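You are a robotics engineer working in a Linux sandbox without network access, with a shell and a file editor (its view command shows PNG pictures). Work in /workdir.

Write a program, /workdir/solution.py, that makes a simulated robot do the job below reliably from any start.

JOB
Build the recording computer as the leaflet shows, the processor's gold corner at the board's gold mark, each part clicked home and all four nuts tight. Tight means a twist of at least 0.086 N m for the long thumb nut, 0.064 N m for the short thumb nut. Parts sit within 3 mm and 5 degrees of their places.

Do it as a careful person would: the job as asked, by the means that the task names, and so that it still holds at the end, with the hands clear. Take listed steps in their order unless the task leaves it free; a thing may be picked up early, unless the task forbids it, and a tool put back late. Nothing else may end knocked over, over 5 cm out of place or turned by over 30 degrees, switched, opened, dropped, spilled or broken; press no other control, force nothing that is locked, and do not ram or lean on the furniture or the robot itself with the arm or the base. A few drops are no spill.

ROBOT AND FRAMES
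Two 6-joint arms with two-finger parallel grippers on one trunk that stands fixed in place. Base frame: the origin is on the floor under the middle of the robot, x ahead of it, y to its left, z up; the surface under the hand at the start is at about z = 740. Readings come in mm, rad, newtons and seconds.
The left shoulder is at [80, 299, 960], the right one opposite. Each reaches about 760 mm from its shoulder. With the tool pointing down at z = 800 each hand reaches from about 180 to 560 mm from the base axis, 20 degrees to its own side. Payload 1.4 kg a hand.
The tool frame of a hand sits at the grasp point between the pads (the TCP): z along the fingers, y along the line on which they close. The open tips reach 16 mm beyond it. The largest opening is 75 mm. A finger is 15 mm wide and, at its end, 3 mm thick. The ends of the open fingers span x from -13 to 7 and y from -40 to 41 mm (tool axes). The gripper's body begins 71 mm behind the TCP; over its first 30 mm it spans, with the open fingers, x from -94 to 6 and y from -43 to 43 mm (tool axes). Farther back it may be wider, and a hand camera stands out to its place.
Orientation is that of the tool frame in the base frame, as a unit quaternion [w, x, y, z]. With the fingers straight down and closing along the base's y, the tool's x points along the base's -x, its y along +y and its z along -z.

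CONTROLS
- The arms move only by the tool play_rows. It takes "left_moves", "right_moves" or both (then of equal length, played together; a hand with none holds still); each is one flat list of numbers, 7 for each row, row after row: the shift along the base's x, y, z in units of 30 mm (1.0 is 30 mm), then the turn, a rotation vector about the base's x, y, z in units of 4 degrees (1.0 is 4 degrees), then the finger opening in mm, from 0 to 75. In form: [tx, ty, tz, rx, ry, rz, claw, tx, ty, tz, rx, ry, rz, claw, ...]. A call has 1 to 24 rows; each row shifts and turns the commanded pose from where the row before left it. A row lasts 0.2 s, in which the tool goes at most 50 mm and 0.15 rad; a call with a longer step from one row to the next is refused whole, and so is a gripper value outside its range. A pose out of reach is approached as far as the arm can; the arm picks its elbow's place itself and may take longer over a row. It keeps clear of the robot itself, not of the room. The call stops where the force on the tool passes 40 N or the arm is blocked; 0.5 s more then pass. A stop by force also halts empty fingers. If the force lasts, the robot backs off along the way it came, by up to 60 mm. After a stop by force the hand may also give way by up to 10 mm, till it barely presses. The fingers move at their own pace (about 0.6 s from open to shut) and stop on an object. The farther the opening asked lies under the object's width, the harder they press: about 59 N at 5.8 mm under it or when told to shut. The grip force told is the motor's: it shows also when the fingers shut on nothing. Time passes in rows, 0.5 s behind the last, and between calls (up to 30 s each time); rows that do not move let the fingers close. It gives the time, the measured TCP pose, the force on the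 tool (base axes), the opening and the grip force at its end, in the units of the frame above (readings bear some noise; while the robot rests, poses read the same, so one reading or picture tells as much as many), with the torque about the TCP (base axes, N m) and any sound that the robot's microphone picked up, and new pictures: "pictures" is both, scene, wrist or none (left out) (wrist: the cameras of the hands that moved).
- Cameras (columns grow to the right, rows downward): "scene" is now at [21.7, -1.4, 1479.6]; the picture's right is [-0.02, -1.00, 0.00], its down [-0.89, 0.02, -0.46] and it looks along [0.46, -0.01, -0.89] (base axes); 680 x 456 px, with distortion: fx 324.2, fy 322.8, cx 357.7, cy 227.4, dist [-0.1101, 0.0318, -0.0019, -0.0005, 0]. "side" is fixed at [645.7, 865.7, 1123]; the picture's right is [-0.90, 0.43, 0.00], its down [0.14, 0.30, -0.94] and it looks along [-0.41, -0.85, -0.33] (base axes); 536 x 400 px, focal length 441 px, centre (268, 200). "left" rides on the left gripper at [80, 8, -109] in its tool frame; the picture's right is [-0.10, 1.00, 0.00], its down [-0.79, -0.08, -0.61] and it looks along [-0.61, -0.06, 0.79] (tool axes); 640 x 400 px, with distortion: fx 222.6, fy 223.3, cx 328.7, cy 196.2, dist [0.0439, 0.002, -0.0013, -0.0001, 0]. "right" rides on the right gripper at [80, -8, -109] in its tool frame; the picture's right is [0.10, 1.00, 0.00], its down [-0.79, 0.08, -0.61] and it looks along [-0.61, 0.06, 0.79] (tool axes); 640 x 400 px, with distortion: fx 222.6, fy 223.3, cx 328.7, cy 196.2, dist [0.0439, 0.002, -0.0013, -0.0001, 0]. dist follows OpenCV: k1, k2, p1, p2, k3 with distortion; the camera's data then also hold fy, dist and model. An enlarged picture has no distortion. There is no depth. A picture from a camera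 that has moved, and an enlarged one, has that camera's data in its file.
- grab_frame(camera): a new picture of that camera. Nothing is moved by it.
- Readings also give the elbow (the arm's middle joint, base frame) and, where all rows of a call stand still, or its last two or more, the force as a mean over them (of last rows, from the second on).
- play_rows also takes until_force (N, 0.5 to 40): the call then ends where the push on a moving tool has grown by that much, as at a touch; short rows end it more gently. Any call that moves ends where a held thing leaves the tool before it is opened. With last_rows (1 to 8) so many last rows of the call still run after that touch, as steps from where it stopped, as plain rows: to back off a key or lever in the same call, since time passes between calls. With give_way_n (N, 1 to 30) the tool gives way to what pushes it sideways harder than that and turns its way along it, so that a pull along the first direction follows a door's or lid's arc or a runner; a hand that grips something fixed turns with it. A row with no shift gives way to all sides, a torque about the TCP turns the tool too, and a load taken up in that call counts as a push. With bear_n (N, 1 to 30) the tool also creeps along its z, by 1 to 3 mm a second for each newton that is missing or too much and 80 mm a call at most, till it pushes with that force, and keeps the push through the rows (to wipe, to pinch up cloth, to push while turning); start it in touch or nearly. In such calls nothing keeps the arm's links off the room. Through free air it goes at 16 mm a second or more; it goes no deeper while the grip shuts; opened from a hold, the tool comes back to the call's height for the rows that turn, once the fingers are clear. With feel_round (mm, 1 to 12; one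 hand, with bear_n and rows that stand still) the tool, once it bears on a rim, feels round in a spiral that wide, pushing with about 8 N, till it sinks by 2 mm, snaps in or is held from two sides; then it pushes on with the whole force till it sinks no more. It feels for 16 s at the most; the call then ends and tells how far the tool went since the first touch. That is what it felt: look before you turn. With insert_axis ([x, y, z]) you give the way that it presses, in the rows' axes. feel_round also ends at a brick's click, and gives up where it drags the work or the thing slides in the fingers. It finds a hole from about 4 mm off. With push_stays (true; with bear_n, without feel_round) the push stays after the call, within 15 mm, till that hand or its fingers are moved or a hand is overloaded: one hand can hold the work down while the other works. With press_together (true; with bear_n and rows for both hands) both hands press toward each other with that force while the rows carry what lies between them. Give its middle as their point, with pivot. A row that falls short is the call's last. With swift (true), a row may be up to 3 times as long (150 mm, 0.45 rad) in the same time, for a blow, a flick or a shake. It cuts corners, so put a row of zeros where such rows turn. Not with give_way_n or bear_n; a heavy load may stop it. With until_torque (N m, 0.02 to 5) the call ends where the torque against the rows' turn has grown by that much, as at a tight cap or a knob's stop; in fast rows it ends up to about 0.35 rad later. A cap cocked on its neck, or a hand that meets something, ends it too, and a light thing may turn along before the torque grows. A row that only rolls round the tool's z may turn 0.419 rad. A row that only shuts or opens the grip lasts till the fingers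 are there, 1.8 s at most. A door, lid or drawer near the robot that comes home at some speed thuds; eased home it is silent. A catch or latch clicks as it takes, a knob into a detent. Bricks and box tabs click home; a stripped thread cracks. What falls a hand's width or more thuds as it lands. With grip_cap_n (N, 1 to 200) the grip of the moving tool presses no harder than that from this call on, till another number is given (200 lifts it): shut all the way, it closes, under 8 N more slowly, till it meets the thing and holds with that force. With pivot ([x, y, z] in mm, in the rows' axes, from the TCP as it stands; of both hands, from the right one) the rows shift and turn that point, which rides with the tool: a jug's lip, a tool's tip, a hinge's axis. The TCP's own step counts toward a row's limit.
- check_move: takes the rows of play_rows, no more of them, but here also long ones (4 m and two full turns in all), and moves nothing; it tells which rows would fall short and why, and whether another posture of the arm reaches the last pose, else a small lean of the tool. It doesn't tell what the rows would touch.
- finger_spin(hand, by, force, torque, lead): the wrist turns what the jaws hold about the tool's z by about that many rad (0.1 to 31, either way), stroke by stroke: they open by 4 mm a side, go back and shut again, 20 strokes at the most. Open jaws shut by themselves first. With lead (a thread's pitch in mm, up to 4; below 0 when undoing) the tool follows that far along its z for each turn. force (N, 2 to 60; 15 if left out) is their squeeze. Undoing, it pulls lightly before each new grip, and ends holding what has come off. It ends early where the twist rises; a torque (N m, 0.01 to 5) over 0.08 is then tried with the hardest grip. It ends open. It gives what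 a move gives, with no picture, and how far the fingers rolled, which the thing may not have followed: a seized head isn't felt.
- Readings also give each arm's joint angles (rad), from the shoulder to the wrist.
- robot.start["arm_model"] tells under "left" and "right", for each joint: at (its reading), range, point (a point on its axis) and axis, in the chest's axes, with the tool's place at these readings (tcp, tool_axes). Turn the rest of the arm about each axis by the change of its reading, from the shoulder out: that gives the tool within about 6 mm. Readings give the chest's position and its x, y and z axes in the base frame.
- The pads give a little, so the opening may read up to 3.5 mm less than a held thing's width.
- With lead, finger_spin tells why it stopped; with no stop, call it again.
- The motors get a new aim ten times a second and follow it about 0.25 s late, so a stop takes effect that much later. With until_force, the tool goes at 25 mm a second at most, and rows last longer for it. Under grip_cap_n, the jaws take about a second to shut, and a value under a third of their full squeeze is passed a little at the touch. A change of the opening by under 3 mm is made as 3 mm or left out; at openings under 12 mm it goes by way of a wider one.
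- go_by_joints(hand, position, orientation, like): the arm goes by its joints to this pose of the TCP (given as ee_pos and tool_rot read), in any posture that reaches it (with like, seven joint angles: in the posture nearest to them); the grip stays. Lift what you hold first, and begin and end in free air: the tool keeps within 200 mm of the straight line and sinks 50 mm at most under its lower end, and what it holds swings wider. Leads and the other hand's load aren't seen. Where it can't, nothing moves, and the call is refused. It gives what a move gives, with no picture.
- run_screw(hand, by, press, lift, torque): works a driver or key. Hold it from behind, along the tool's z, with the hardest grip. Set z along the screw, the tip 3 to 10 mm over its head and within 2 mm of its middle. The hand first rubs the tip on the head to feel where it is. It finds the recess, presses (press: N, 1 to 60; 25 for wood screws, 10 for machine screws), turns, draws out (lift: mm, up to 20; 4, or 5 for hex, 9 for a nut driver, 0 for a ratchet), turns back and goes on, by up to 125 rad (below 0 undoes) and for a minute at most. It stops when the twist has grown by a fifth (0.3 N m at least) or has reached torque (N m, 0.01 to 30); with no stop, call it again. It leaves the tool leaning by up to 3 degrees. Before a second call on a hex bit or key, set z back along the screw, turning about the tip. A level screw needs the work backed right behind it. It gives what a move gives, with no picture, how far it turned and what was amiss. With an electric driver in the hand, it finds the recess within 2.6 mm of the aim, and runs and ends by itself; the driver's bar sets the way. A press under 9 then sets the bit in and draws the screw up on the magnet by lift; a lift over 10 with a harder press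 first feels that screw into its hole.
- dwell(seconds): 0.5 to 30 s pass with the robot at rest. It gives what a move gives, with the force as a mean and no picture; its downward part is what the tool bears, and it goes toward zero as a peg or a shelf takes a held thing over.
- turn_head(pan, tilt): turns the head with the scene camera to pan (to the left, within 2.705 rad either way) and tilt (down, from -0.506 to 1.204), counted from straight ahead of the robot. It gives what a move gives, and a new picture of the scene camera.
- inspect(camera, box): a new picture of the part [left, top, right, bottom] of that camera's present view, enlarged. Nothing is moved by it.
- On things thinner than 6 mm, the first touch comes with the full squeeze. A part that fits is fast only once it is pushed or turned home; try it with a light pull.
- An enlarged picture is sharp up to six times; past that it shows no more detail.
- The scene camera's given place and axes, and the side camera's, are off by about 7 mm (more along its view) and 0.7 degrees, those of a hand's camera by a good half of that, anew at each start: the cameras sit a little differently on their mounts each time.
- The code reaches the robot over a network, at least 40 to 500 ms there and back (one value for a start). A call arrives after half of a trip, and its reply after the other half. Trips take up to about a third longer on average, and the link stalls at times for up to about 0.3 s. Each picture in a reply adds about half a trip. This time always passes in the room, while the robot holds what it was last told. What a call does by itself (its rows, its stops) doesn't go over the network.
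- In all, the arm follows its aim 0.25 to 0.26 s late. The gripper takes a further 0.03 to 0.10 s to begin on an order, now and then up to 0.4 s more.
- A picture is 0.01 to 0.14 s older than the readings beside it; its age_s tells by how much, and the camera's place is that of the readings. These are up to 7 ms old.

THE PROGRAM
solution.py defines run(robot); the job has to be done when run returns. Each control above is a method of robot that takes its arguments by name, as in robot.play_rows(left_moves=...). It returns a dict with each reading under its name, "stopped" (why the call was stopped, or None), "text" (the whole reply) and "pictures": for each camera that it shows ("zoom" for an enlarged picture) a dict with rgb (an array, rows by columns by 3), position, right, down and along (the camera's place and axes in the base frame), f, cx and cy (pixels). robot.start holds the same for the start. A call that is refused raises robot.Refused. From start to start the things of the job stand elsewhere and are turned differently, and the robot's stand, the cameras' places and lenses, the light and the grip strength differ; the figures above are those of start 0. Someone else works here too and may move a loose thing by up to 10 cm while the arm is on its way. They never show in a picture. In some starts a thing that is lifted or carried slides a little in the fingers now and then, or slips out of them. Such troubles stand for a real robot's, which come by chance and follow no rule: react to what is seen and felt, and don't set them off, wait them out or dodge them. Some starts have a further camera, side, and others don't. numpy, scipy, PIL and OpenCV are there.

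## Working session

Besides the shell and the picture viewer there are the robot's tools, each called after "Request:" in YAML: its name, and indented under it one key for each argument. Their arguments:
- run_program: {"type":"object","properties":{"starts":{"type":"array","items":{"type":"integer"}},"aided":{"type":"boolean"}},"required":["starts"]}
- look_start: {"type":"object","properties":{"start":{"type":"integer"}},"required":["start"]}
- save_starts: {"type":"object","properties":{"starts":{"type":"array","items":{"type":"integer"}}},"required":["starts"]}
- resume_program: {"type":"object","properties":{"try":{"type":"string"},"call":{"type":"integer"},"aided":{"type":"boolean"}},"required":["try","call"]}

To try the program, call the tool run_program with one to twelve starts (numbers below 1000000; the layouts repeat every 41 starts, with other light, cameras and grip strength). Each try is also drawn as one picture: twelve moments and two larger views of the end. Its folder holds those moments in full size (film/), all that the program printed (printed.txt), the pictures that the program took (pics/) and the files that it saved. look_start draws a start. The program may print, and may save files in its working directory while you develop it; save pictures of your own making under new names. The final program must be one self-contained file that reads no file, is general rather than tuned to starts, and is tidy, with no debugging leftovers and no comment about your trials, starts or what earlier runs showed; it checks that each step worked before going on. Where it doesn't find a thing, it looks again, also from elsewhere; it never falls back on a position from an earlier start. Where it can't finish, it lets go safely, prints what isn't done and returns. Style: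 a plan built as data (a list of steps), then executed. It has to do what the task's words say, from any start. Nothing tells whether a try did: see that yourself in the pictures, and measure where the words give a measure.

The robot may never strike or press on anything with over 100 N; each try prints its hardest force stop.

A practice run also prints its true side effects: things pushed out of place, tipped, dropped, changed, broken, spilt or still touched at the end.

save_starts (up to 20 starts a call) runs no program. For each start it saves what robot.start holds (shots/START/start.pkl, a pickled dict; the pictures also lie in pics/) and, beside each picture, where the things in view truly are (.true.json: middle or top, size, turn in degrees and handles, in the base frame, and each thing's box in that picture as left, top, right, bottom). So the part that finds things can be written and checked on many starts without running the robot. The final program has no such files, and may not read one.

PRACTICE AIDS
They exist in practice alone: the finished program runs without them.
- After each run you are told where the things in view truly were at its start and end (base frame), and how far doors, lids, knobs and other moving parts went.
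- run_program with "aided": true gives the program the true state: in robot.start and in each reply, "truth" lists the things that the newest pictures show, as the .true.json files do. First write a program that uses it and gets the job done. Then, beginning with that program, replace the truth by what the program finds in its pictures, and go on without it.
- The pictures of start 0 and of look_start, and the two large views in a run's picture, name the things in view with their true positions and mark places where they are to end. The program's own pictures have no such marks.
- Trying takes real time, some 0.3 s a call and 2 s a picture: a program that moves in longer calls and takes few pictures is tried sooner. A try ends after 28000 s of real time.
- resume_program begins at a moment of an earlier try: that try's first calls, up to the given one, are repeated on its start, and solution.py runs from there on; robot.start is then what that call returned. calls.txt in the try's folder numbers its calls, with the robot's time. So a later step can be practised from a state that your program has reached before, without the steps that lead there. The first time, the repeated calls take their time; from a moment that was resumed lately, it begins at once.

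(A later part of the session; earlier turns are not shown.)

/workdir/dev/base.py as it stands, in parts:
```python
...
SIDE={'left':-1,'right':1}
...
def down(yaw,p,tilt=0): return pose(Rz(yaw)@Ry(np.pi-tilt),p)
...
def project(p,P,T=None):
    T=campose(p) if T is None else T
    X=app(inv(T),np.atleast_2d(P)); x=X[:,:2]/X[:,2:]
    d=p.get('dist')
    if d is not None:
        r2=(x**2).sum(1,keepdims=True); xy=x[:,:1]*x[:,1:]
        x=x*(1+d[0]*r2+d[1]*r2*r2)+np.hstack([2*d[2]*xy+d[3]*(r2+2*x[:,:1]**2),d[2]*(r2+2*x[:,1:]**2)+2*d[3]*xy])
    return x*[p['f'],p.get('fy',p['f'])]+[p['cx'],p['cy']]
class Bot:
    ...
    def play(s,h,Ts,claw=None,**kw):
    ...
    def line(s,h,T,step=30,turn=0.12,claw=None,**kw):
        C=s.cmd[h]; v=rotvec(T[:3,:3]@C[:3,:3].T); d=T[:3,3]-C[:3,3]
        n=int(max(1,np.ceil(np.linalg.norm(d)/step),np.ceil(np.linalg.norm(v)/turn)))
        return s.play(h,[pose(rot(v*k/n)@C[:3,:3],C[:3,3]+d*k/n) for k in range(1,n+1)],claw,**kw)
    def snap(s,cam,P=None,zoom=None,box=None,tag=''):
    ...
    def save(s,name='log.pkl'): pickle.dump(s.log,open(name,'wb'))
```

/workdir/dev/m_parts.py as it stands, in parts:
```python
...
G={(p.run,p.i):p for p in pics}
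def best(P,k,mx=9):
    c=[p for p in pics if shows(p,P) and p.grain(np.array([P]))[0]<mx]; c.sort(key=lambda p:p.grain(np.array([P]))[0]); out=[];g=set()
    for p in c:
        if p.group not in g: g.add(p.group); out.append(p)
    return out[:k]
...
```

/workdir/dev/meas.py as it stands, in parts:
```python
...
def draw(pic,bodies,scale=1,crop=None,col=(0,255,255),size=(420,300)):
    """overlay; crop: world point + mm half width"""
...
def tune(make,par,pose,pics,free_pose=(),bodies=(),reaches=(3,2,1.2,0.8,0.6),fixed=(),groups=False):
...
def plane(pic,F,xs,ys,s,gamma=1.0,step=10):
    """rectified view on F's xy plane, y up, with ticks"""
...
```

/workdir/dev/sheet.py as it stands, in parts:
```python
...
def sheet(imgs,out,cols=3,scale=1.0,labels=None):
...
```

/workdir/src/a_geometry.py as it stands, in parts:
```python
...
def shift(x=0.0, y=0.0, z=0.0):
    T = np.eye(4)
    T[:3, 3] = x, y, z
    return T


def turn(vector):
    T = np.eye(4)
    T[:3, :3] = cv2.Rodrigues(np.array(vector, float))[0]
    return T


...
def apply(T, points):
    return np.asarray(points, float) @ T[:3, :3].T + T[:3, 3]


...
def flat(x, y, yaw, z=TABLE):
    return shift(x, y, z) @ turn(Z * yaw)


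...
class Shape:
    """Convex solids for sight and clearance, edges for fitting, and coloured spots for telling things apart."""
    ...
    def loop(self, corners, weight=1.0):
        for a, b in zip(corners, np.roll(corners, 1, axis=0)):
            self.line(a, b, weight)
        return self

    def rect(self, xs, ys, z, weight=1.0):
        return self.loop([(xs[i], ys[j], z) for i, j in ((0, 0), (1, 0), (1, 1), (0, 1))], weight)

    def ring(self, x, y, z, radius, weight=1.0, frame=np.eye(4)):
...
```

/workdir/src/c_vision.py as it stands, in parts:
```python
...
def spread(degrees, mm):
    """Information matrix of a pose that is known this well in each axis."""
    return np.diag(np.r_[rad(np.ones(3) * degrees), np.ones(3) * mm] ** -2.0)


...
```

View /workdir/v/s.png

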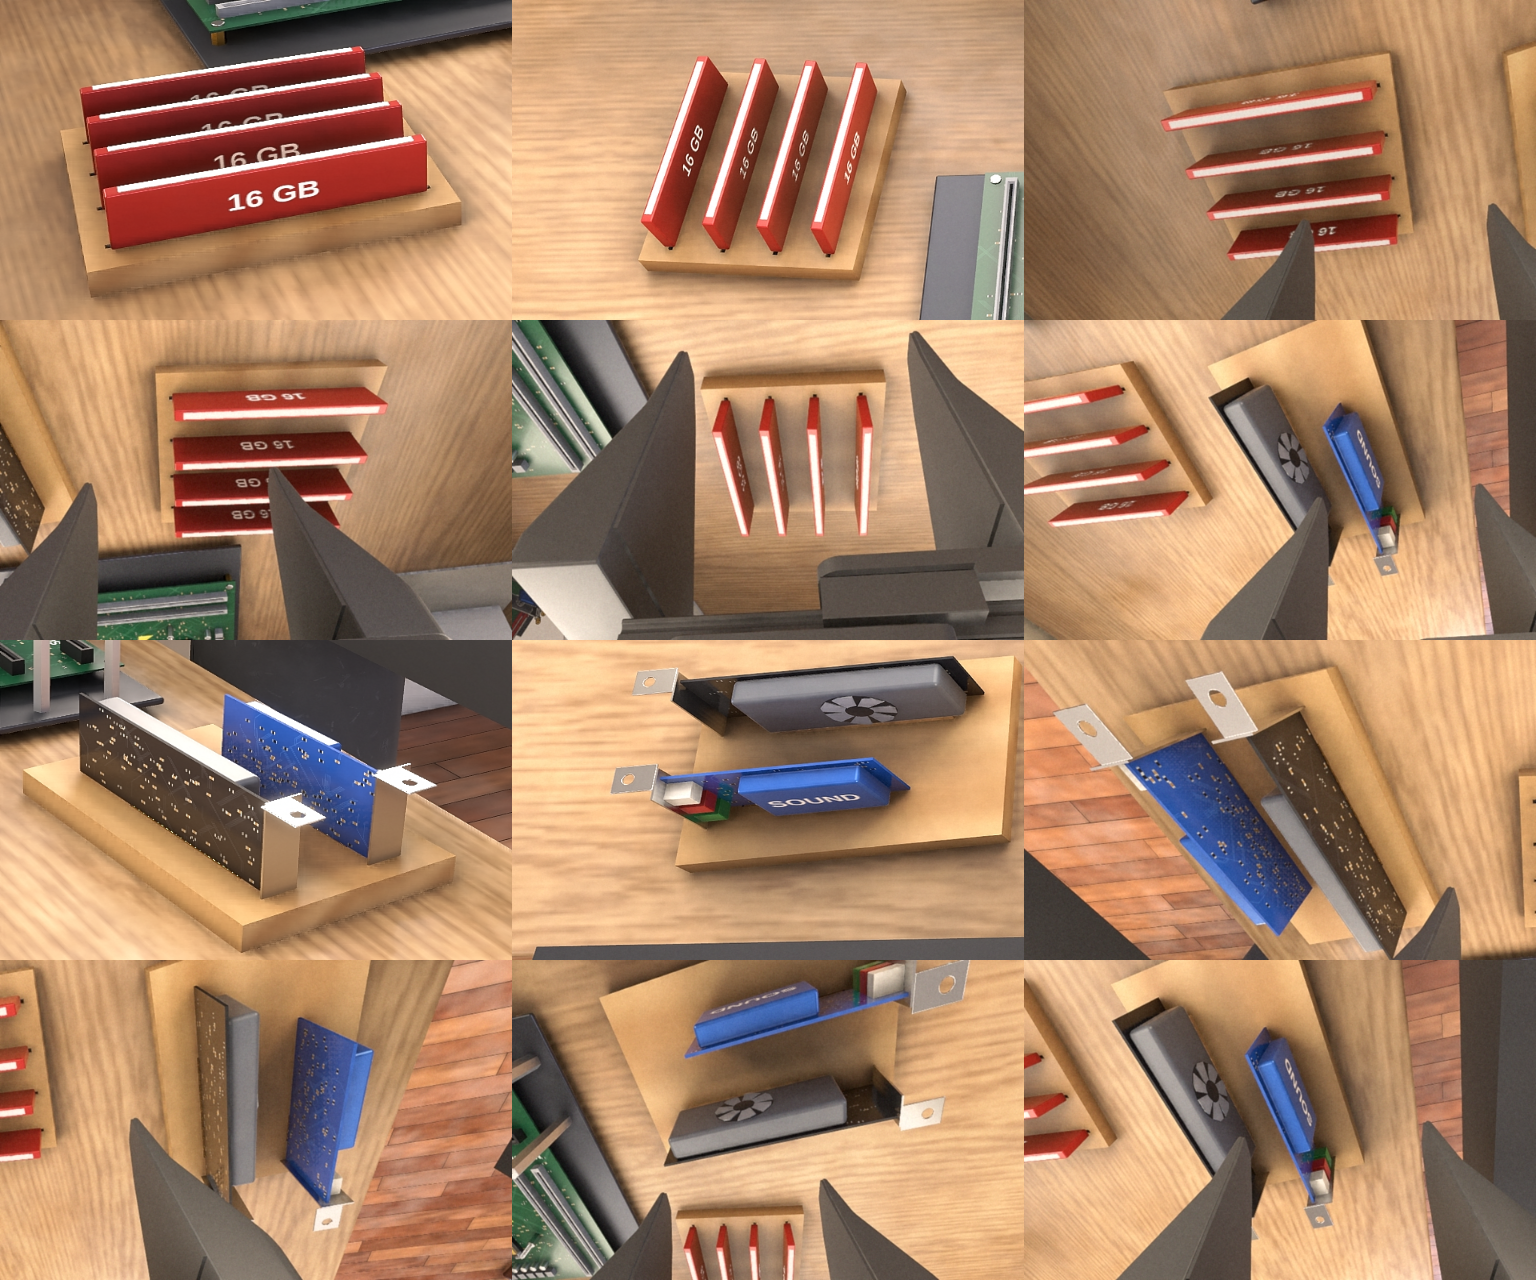

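```bash
cd /workdir/dev; cat > t1.py <<'E'
from m_parts import *
def ram(l,t,z0,h,wl,wt,pl): return Shape(2).box((-t,t),(-l,l),(z0,h)).rect((-wt,wt),(-wl,wl),h)
Ts=[]
for c in ((521,365),(518,331),(515,299),(513,267)):
    Ts.append(flat(c[0],c[1],rad(-94),746))
par=dict(l=65,t=3.4,z0=8,h=39,wl=60,wt=2.2,pl=66)
use=best((517,315,770),6)
for k in range(4):
    Ts[k]=fit(ram(**par),Ts[k],use,[(ram(**par),T) for T in Ts[:k]+Ts[k+1:]],spread([3,3,2],[3,3,.5]),(4,3,2))[0]
for k in range(4):
    p2,Ts[k]=tune(ram,par,Ts[k],use,(0,1,2,3,4),bodies=[(ram(**par),T) for T in Ts[:k]+Ts[k+1:]],reaches=(2,1.2,0.8),fixed=('pl',))
ims=[draw(p,[(ram(**p2),T) for T in Ts],crop=((517,315,770),100),size=(500,340)) for p in use]
sheet(ims,'/workdir/v/s.png',3,1)
E
python3 t1.py
```

```text
l=65.14 t=2.33 z0=7.19 h=39.07 wl=59.89? wt=2.32 | pose [517.51 364.63 746.95] [ -3.38  -2.73 -93.91]
l=65.49 t=2.54 z0=6.22 h=39.27 wl=60.21? wt=2.52 | pose [516.22 333.16 746.8 ] [  2.27   2.49 -93.91]
l=65.58 t=2.51 z0=6.27? h=39.19 wl=60.46? wt=2.47 | pose [513.79 301.1  746.77] [  2.1    2.37 -93.94]
l=65.00 t=2.49 z0=6.10? h=39.02 wl=59.59? wt=2.47 | pose [511.01 268.94 746.72] [  1.93   2.36 -94.16]
```

View /workdir/v/s.png

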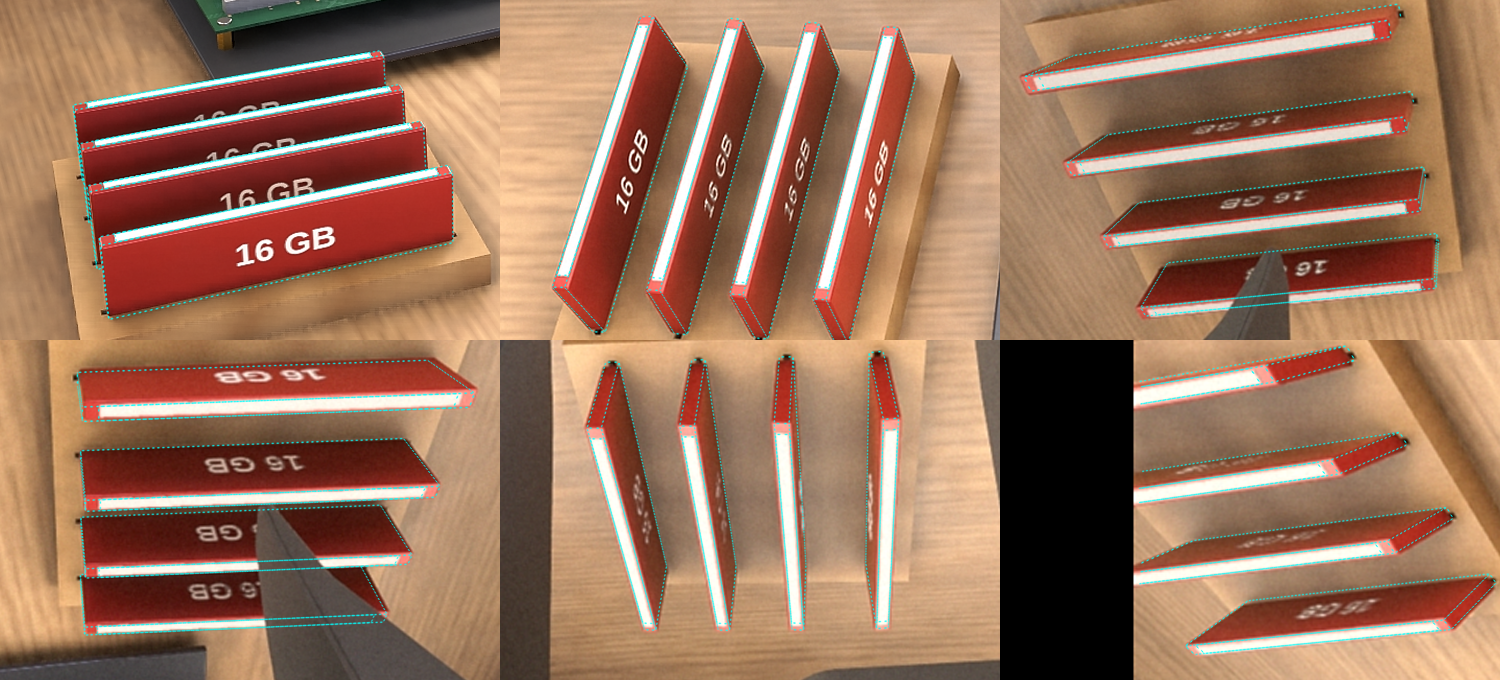

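```bash
cd /workdir/dev; cat > t1.py <<'E'
from m_parts import *
TG=flat(330,373,rad(-85),748); TS=flat(270,387,rad(-85),748)
XZ=turn(X*PI/2)
ims=[]
for T,yy in ((TG,9),(TS,9)):
    ims.append(plane(G[6,8],T@shift(0,yy,0)@XZ,(-100,100),(-5,70),3.8,0.8))
    ims.append(plane(G[5,25],T@shift(0,yy,0)@XZ,(-100,100),(-5,70),3.8,0.8))
    ims.append(plane(G[5,25],T@shift(0,0,63),(-100,100),(-35,40),3.8,0.8))
    ims.append(plane(G[5,64],T@shift(0,0,63),(-100,100),(-35,40),3.8,0.8))
sheet(ims,'/workdir/v/s.png',2,1)
E
python3 t1.py
```

```text
(no output)
```

View /workdir/v/s.png

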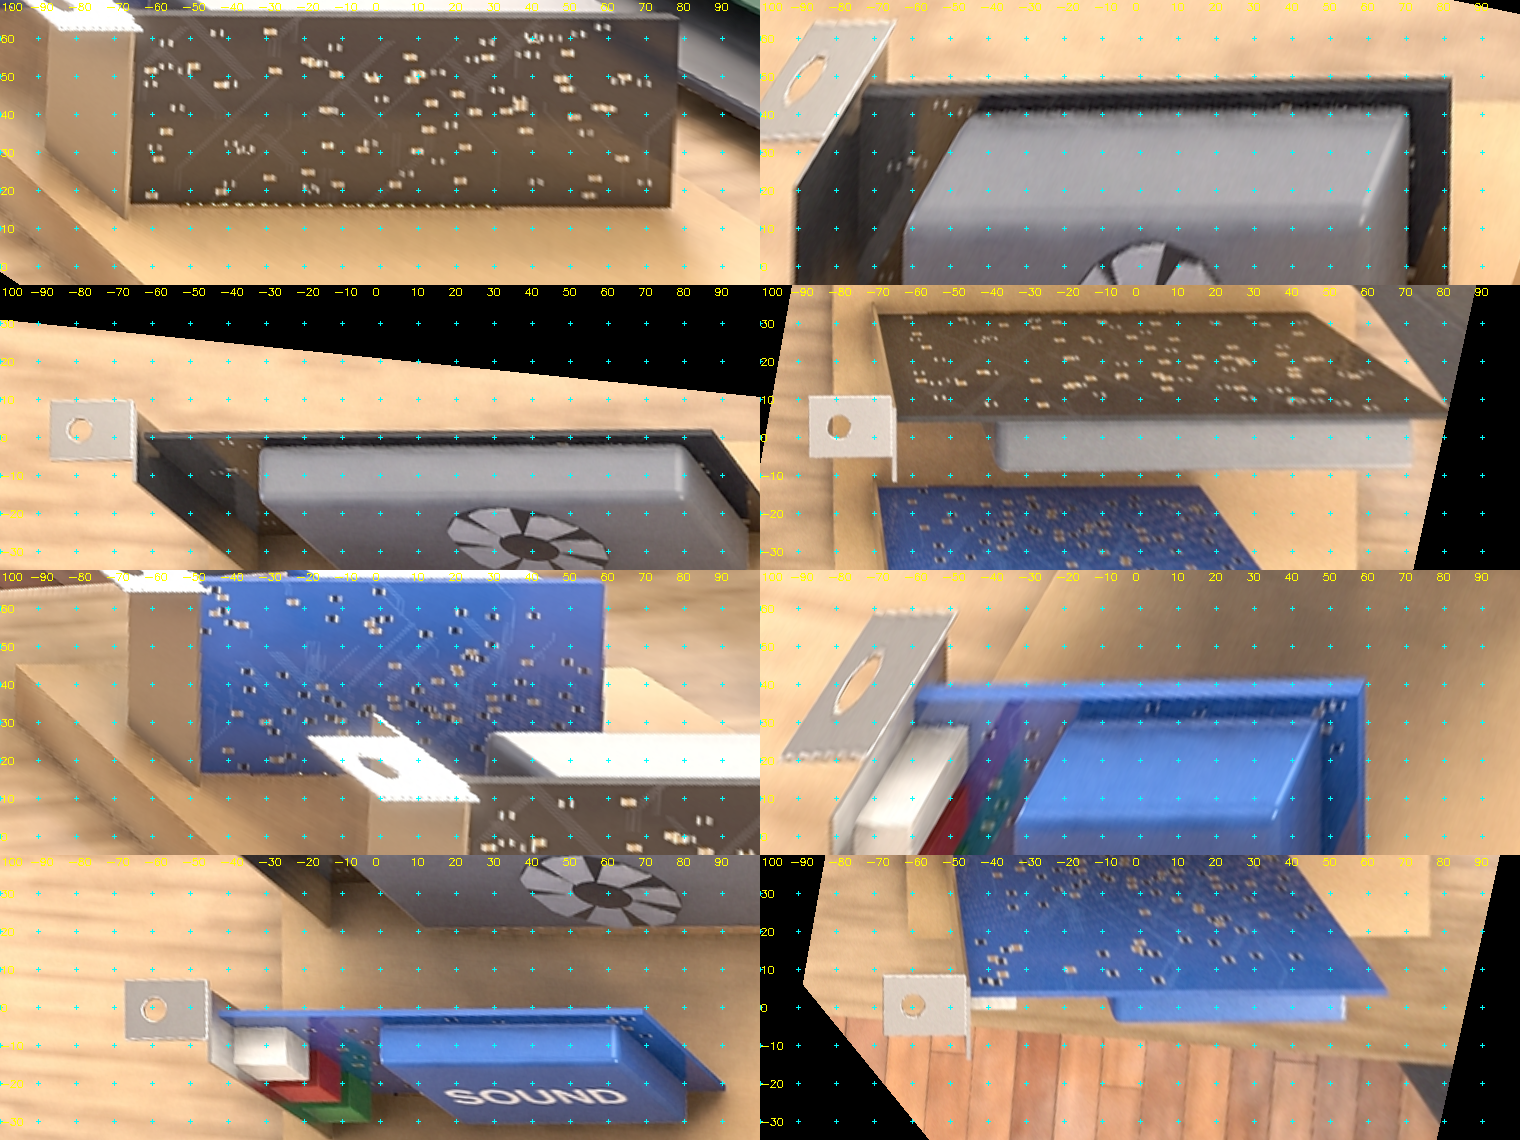

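```bash
cd /workdir/dev; cat > t1.py <<'E'
from m_parts import *
def card(t0,t1,tw,hr,b0,b1,bz,p1,pz0,pz1,pt,s0,s1,sy,sz0,sz1):
    s=Shape(1.5).box((t0,t1),(-tw,tw),(62.2,63),sides=0,foot=0).ring(0,0,63,hr)
    s.box((t1-0.4,t1+.5),(b0,b1),(bz,63)).box((t1+.5,p1),(-pt,pt),(pz0,pz1)).box((s0,s1),(sy,-pt),(sz0,sz1))
    return s
TG=flat(330,373,rad(-85),748)@shift(-79,2.5,0); TS=flat(270,387,rad(-85),748)@shift(-60,0.5,0)
ims=[]; out=[]
for T,par in ((TG,dict(t0=-7.5,t1=14.5,tw=8,hr=3.2,b0=-14,b1=8,bz=12,p1=164,pz0=10,pz1=59,pt=0.8,s0=41,s1=154,sy=-15,sz0=14,sz1=55)),(TS,dict(t0=-7.5,t1=14.5,tw=8,hr=3.2,b0=-14,b1=8,bz=12,p1=126,pz0=10,pz1=59,pt=0.8,s0=54,s1=116,sy=-10,sz0=18,sz1=53))):
    P=apply(T,(70,0,35)); use=best(P,7,0.66)
    for p in use: p.screens=[]
    T=fit(card(**par),T,use,[],spread([1,1,2],[3,3,1]),(4,3,2))[0]
    par,T=tune(card,par,T,use,(0,1,2,3,4,5),reaches=(3,2,1.2,0.8),fixed=('pt',))
    ims+=[draw(p,[(card(**par),T)],crop=(P,100),size=(500,300)) for p in use[:6]]; out.append((par,T))
pickle.dump(out,open('cards.pkl','wb'))
sheet(ims,'/workdir/v/s.png',3,1)
E
python3 t1.py
```

```text
t0=-7.81? t1=14.42 tw=8.06 hr=2.90 b0=-13.80 b1=6.10 bz=10.05? p1=164.84 pz0=9.47? pz1=61.46 s0=43.09? s1=156.63 sy=-15.63 sz0=11.09? sz1=58.60 | pose [324.05 452.13 747.87] [ -1.29   1.15 -84.55]
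t0=-7.74? t1=14.49 tw=8.08 hr=2.98 b0=-14.25 b1=6.29 bz=8.67? p1=127.12 pz0=7.99 pz1=60.33 s0=54.11? s1=117.60? sy=-10.98 sz0=25.13? sz1=53.74 | pose [264.68 446.65 747.57] [ -0.12   0.17 -84.73]
```

View /workdir/v/s.png

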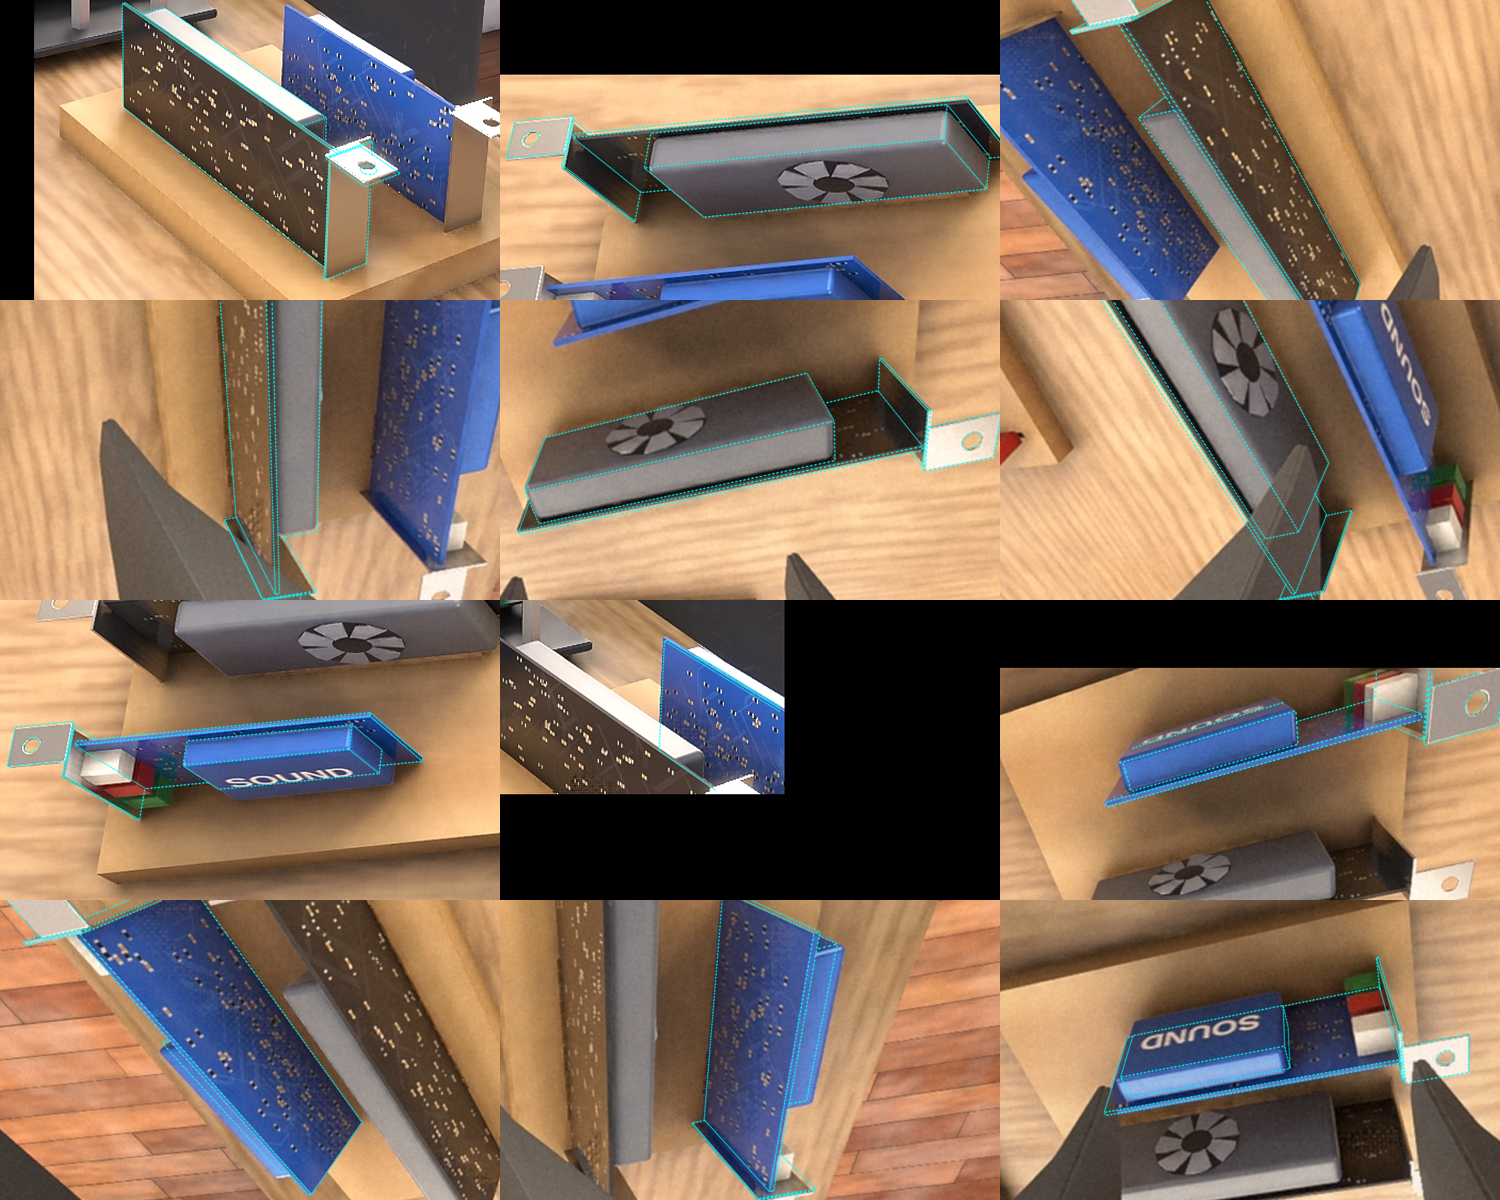

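```bash
cd /workdir/dev; cat > t1.py <<'E'
from m_parts import *
ims=[cv2.resize(p.rgb,(512,320)) for p in best((470,-435,795),5)]+[cv2.resize(p.rgb,(512,320)) for p in best((230,-260,750),4)]
sheet(ims,'/workdir/v/s.png',3,1)
E
python3 t1.py; python3 - <<'E'
import json,glob
for s in range(20):
    d={}
    for f in glob.glob(f'/workdir/shots/{s}/pics/*.true.json'):
        for t in json.load(open(f))['things']: d[(t['name'],tuple(t['centre']))]=t
    print(s,' '.join('%s%s/%d/%d'%({'drive':'D','processor':'P','open computer frame':'F'}[k[0]],tuple(int(v) for v in k[1][:2]),t['yaw'],t['tilt']) for k,t in sorted(d.items()) if k[0] in('drive','processor','open computer frame')))
E
```

```text
0 D(458, -428)/-66/0 F(380, 40)/-89/0 P(437, -381)/-66/0
1 D(485, -288)/-69/0 F(467, 14)/-97/0 P(467, -239)/-69/0
2 D(405, -315)/-73/0 F(306, 127)/-94/0 P(389, -265)/-73/0
3 D(435, -315)/-120/0 D(453, -284)/-120/0 F(357, 131)/-4/0 P(480, -239)/-120/0
4 D(463, -321)/-96/0 F(393, 65)/-180/0 P(468, -269)/-96/0
5 D(546, -261)/-107/0 F(412, 149)/13/0 P(561, -211)/-107/0
6 D(470, -232)/-86/0 F(390, 150)/174/0 P(467, -180)/-86/0
7 D(584, -313)/-60/0 F(469, 88)/-3/0 P(558, -268)/-60/0
8 D(597, -383)/-100/0 F(442, -45)/-87/0 P(606, -332)/-100/0
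9 D(563, -272)/-59/0 F(417, -6)/-2/0 P(537, -227)/-59/0
10 D(496, -318)/-115/0 F(407, 41)/-88/0 P(519, -271)/-115/0
11 D(479, -332)/-89/0 F(328, -29)/-86/0 P(478, -280)/-89/0
12 D(527, -309)/-103/0 D(534, -274)/-103/0 F(310, 71)/-99/0 P(546, -223)/-103/0
13 D(617, -387)/-71/0 F(458, -27)/-82/0 P(600, -338)/-71/0
14 D(682, -215)/-79/0 F(516, 158)/-78/0 P(672, -164)/-79/0
15 D(483, -332)/-88/0 F(455, 14)/-80/0 P(481, -280)/-88/0
16 D(481, -312)/-104/0 F(359, 123)/-93/0 P(494, -262)/-104/0
17 D(536, -240)/-106/0 F(398, 140)/85/0 P(550, -190)/-106/0
18 D(570, -327)/-93/0 F(508, 31)/167/0 P(573, -275)/-93/0
19 D(539, -335)/-102/0 F(368, 26)/-96/0 P(549, -284)/-102/0
```

View /workdir/v/s.png

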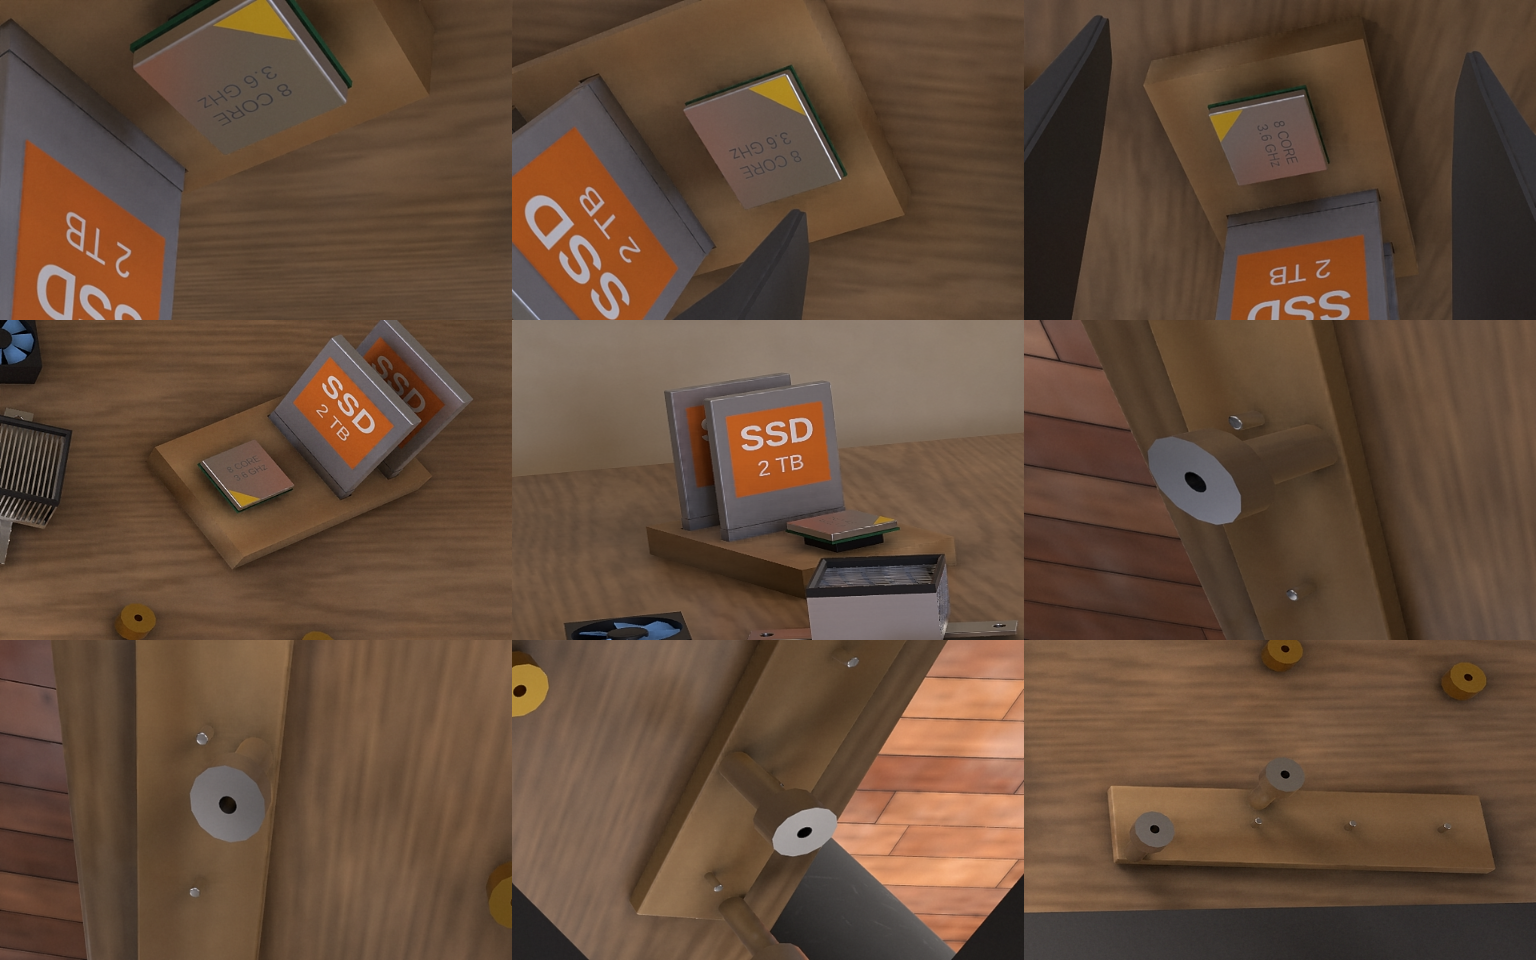

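```bash
cd /workdir/dev; cat > t1.py <<'E'
from m_parts import *
ims=[]
def drv(t,w,h,lw,l0,l1): return Shape(2).box((-t,t),(-w,w),(12,h),foot=0).loop([(-t-.05,-lw,l0),(-t-.05,lw,l0),(-t-.05,lw,l1),(-t-.05,-lw,l1)])
def blk(a,b,h): return Shape(3).box((-a,a),(-b,b),(0,h),foot=.5)
cp=pickle.load(open('cards.pkl','rb'))
for make,par,T,free,P,w in ((drv,dict(t=3.5,w=35,h=100,lw=28,l0=38,l1=85),flat(461,-428,rad(-66),745),(0,1,2,3,4),(0,0,55),70),
   (blk,dict(a=65,b=42,h=17),flat(457,-412,rad(-66)),(2,3,4),(0,0,10),90),
   (blk,dict(a=105,b=20,h=10),flat(235,-280,rad(-92)),(2,3,4),(0,0,10),120),
   (blk,dict(a=63,b=75,h=12),flat(514,317,rad(-94)),(2,3,4),(0,0,10),110),
   (blk,dict(a=72,b=58,h=16),flat(298,358,rad(-85)),(2,3,4),(0,0,10),110)):
    P=apply(T,P); use=best(P,6,0.7)
    T=fit(make(**par),T,use,[],spread([.01,.01,4],[8,8,.01]),(10,6,4))[0]
    par,T=tune(make,par,T,use,free,reaches=(8,5,3,2,1.2))
    use=sorted(use,key=lambda p:p.cam not in('scene','side'))
    ims+=[draw(p,[(make(**par),T)],crop=(P,w),size=(380,240)) for p in use[:4]]
sheet(ims,'/workdir/v/s.png',4,1)
E
python3 t1.py
```

```text
t=3.68 w=34.56 h=98.08 lw=27.64 l0=38.95 l1=87.87 | pose [ 461.22 -426.69  745.  ] [  0.51   0.99 -65.66]
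a=64.20 b=45.07 h=18.06 | pose [ 454.65 -411.19  740.  ] [  0.     0.   -65.66]
a=99.90 b=21.79 h=9.48 | pose [ 236.73 -292.19  740.  ] [ -0.     0.   -92.42]
a=65.52 b=75.52 h=15.34 | pose [514.57 317.71 740.  ] [ -0.    -0.   -93.96]
a=71.62 b=59.63 h=15.97 | pose [297.42 357.43 740.  ] [  0.    0.  -84.7]
```

View /workdir/v/s.png

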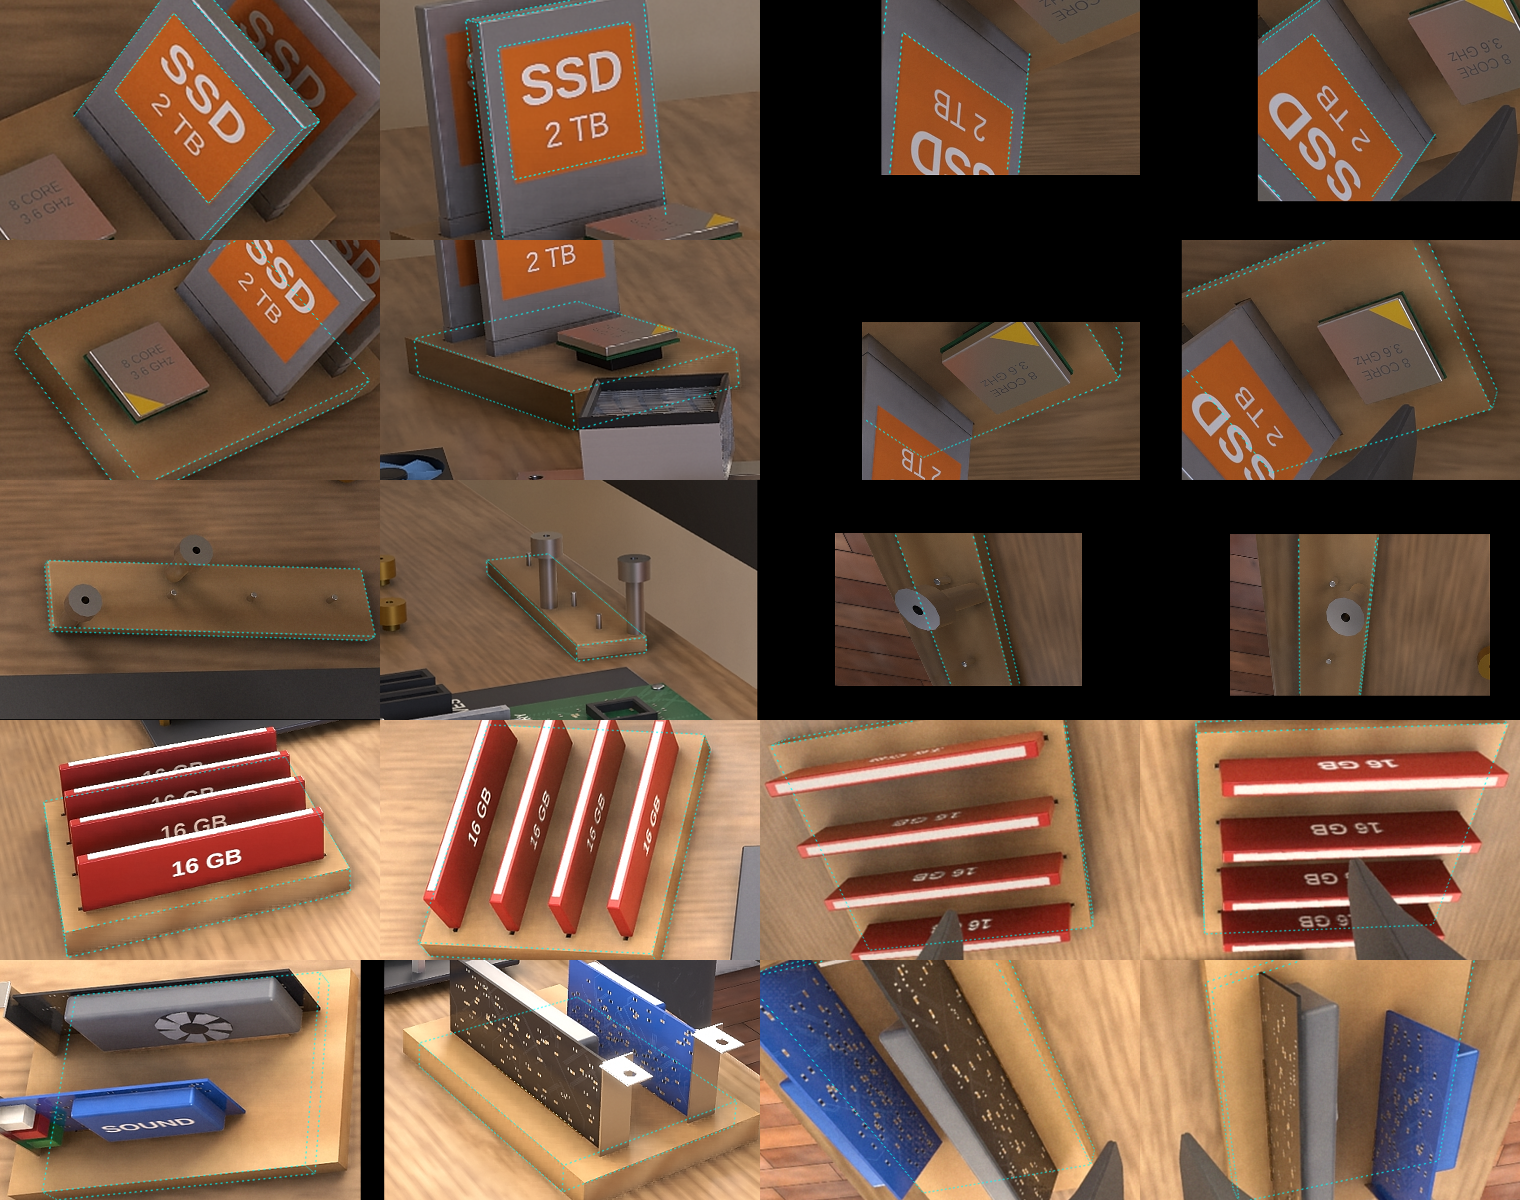

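```bash
cd /workdir
python3 - <<'E'
import pickle,numpy as np
for s in range(0,20,2):
    d=pickle.load(open(f'/workdir/shots/{s}/start.pkl','rb')); p=d['pictures']['scene']
    print(s,d['left_ee_pos'],d['right_ee_pos'],d['head pan, tilt'],np.round(p['position']),round(p['f']),round(p['cx']),round(p['cy']),p['rgb'].shape,list(d['pictures']),d['chest position'], round(d['pictures']['left']['f']))
E
cat > solution.py <<'E'
import sys,time; sys.path.insert(0,'/workdir/dev')
from base import *
def run(robot):
    t0=time.time()
    b=Bot(robot)
    for h in SIDE: b.line(h,down(0.3*-SIDE[h],[200,-560*SIDE[h],1000]),45)
    p=b.cam['scene']
    g=np.array([[x,y,z] for x in np.arange(150,781,30) for y in np.arange(-660,721,30) for z in (740,800)],float); u=project(p,g)
    u=u[(u>0).all(1)&(u<[680,456]).all(1)]
    w,hh=114,76; lo=u.min(0)
    for top in range(int(lo[1]),int(u[:,1].max())-8,hh-6):
        r=u[(u[:,1]>=top)&(u[:,1]<top+hh)]; a,c=r[:,0].min(),r[:,0].max(); n=int(np.ceil((c-a-8)/(w-8)))
        for left in np.linspace(a,c-w,n): b.snap('scene',box=[int(left),top,int(left)+w,top+hh],tag='tile')
    b.snap('scene',box=[0,0,680,456],tag='full')
    for h in SIDE:
        b.line(h,down(0.5*SIDE[h],[330,-330*SIDE[h],950]),45)
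        for w in (75,40,12):
            b.play(h,[b.cmd[h]],claw=w); b.snap(h,box=[220,130,440,268],tag='w%d'%w)
        b.snap(h,box=[80,0,560,300],tag='own')
    b.save(); print(len(b.log),time.strftime('%T',time.gmtime(t0)),time.strftime('%T',time.gmtime()))
E
```

```text
0 [366.1, 279.7, 965.7] [283.1, -425.7, 963.9] [-0.021, 1.087] [ 2.20e+01 -1.00e+00  1.48e+03] 324 358 227 (456, 680, 3) ['scene', 'right', 'left', 'side'] [0.1, -0.0, 959.8] 223
2 [302.8, 341.1, 1002.1] [273.7, 0.0, 965.6] [0.293, 1.121] [  16.   19. 1478.] 347 358 227 (456, 680, 3) ['scene', 'right', 'left', 'side'] [0.1, -0.1, 959.9] 223
4 [281.0, 181.3, 1024.0] [290.3, -414.1, 964.3] [-0.014, 1.093] [ 2.100e+01 -1.000e+00  1.479e+03] 389 358 227 (456, 680, 3) ['scene', 'right', 'left', 'side'] [-0.1, -0.1, 960.0] 223
6 [259.0, 297.5, 998.4] [311.4, -366.1, 965.7] [0.209, 1.124] [  17.   14. 1477.] 326 358 227 (456, 680, 3) ['scene', 'right', 'left', 'side'] [-0.1, -0.1, 960.0] 223
8 [312.9, 116.4, 965.8] [263.3, -461.4, 964.6] [-0.155, 1.035] [  25.  -11. 1483.] 346 358 227 (456, 680, 3) ['scene', 'right', 'left', 'side'] [-0.1, 0.0, 960.0] 223
10 [333.5, 267.0, 966.5] [266.1, -58.5, 1010.7] [0.201, 1.129] [  17.   13. 1477.] 329 358 227 (456, 680, 3) ['scene', 'right', 'left', 'side'] [0.1, 0.0, 960.0] 223
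12 [338.8, 318.7, 965.5] [273.3, 5.9, 965.3] [0.29, 1.148] [  14.   18. 1476.] 295 358 227 (456, 680, 3) ['scene', 'right', 'left', 'side'] [-0.2, 0.0, 960.2] 223
14 [189.2, 528.1, 966.2] [273.8, -11.2, 965.6] [0.22, 1.026] [  24.   16. 1484.] 379 358 227 (456, 680, 3) ['scene', 'right', 'left', 'side'] [0.1, 0.1, 960.0] 223
16 [313.4, 300.2, 1022.1] [306.3, -377.5, 964.1] [0.105, 1.072] [  22.    7. 1481.] 396 358 227 (456, 680, 3) ['scene', 'right', 'left', 'side'] [0.0, 0.1, 959.8] 223
18 [237.7, 491.4, 966.1] [281.6, -434.0, 966.2] [-0.023, 1.04] [  25.   -2. 1483.] 329 358 227 (456, 680, 3) ['scene', 'right', 'left', 'side'] [-0.0, -0.0, 960.1] 223
```

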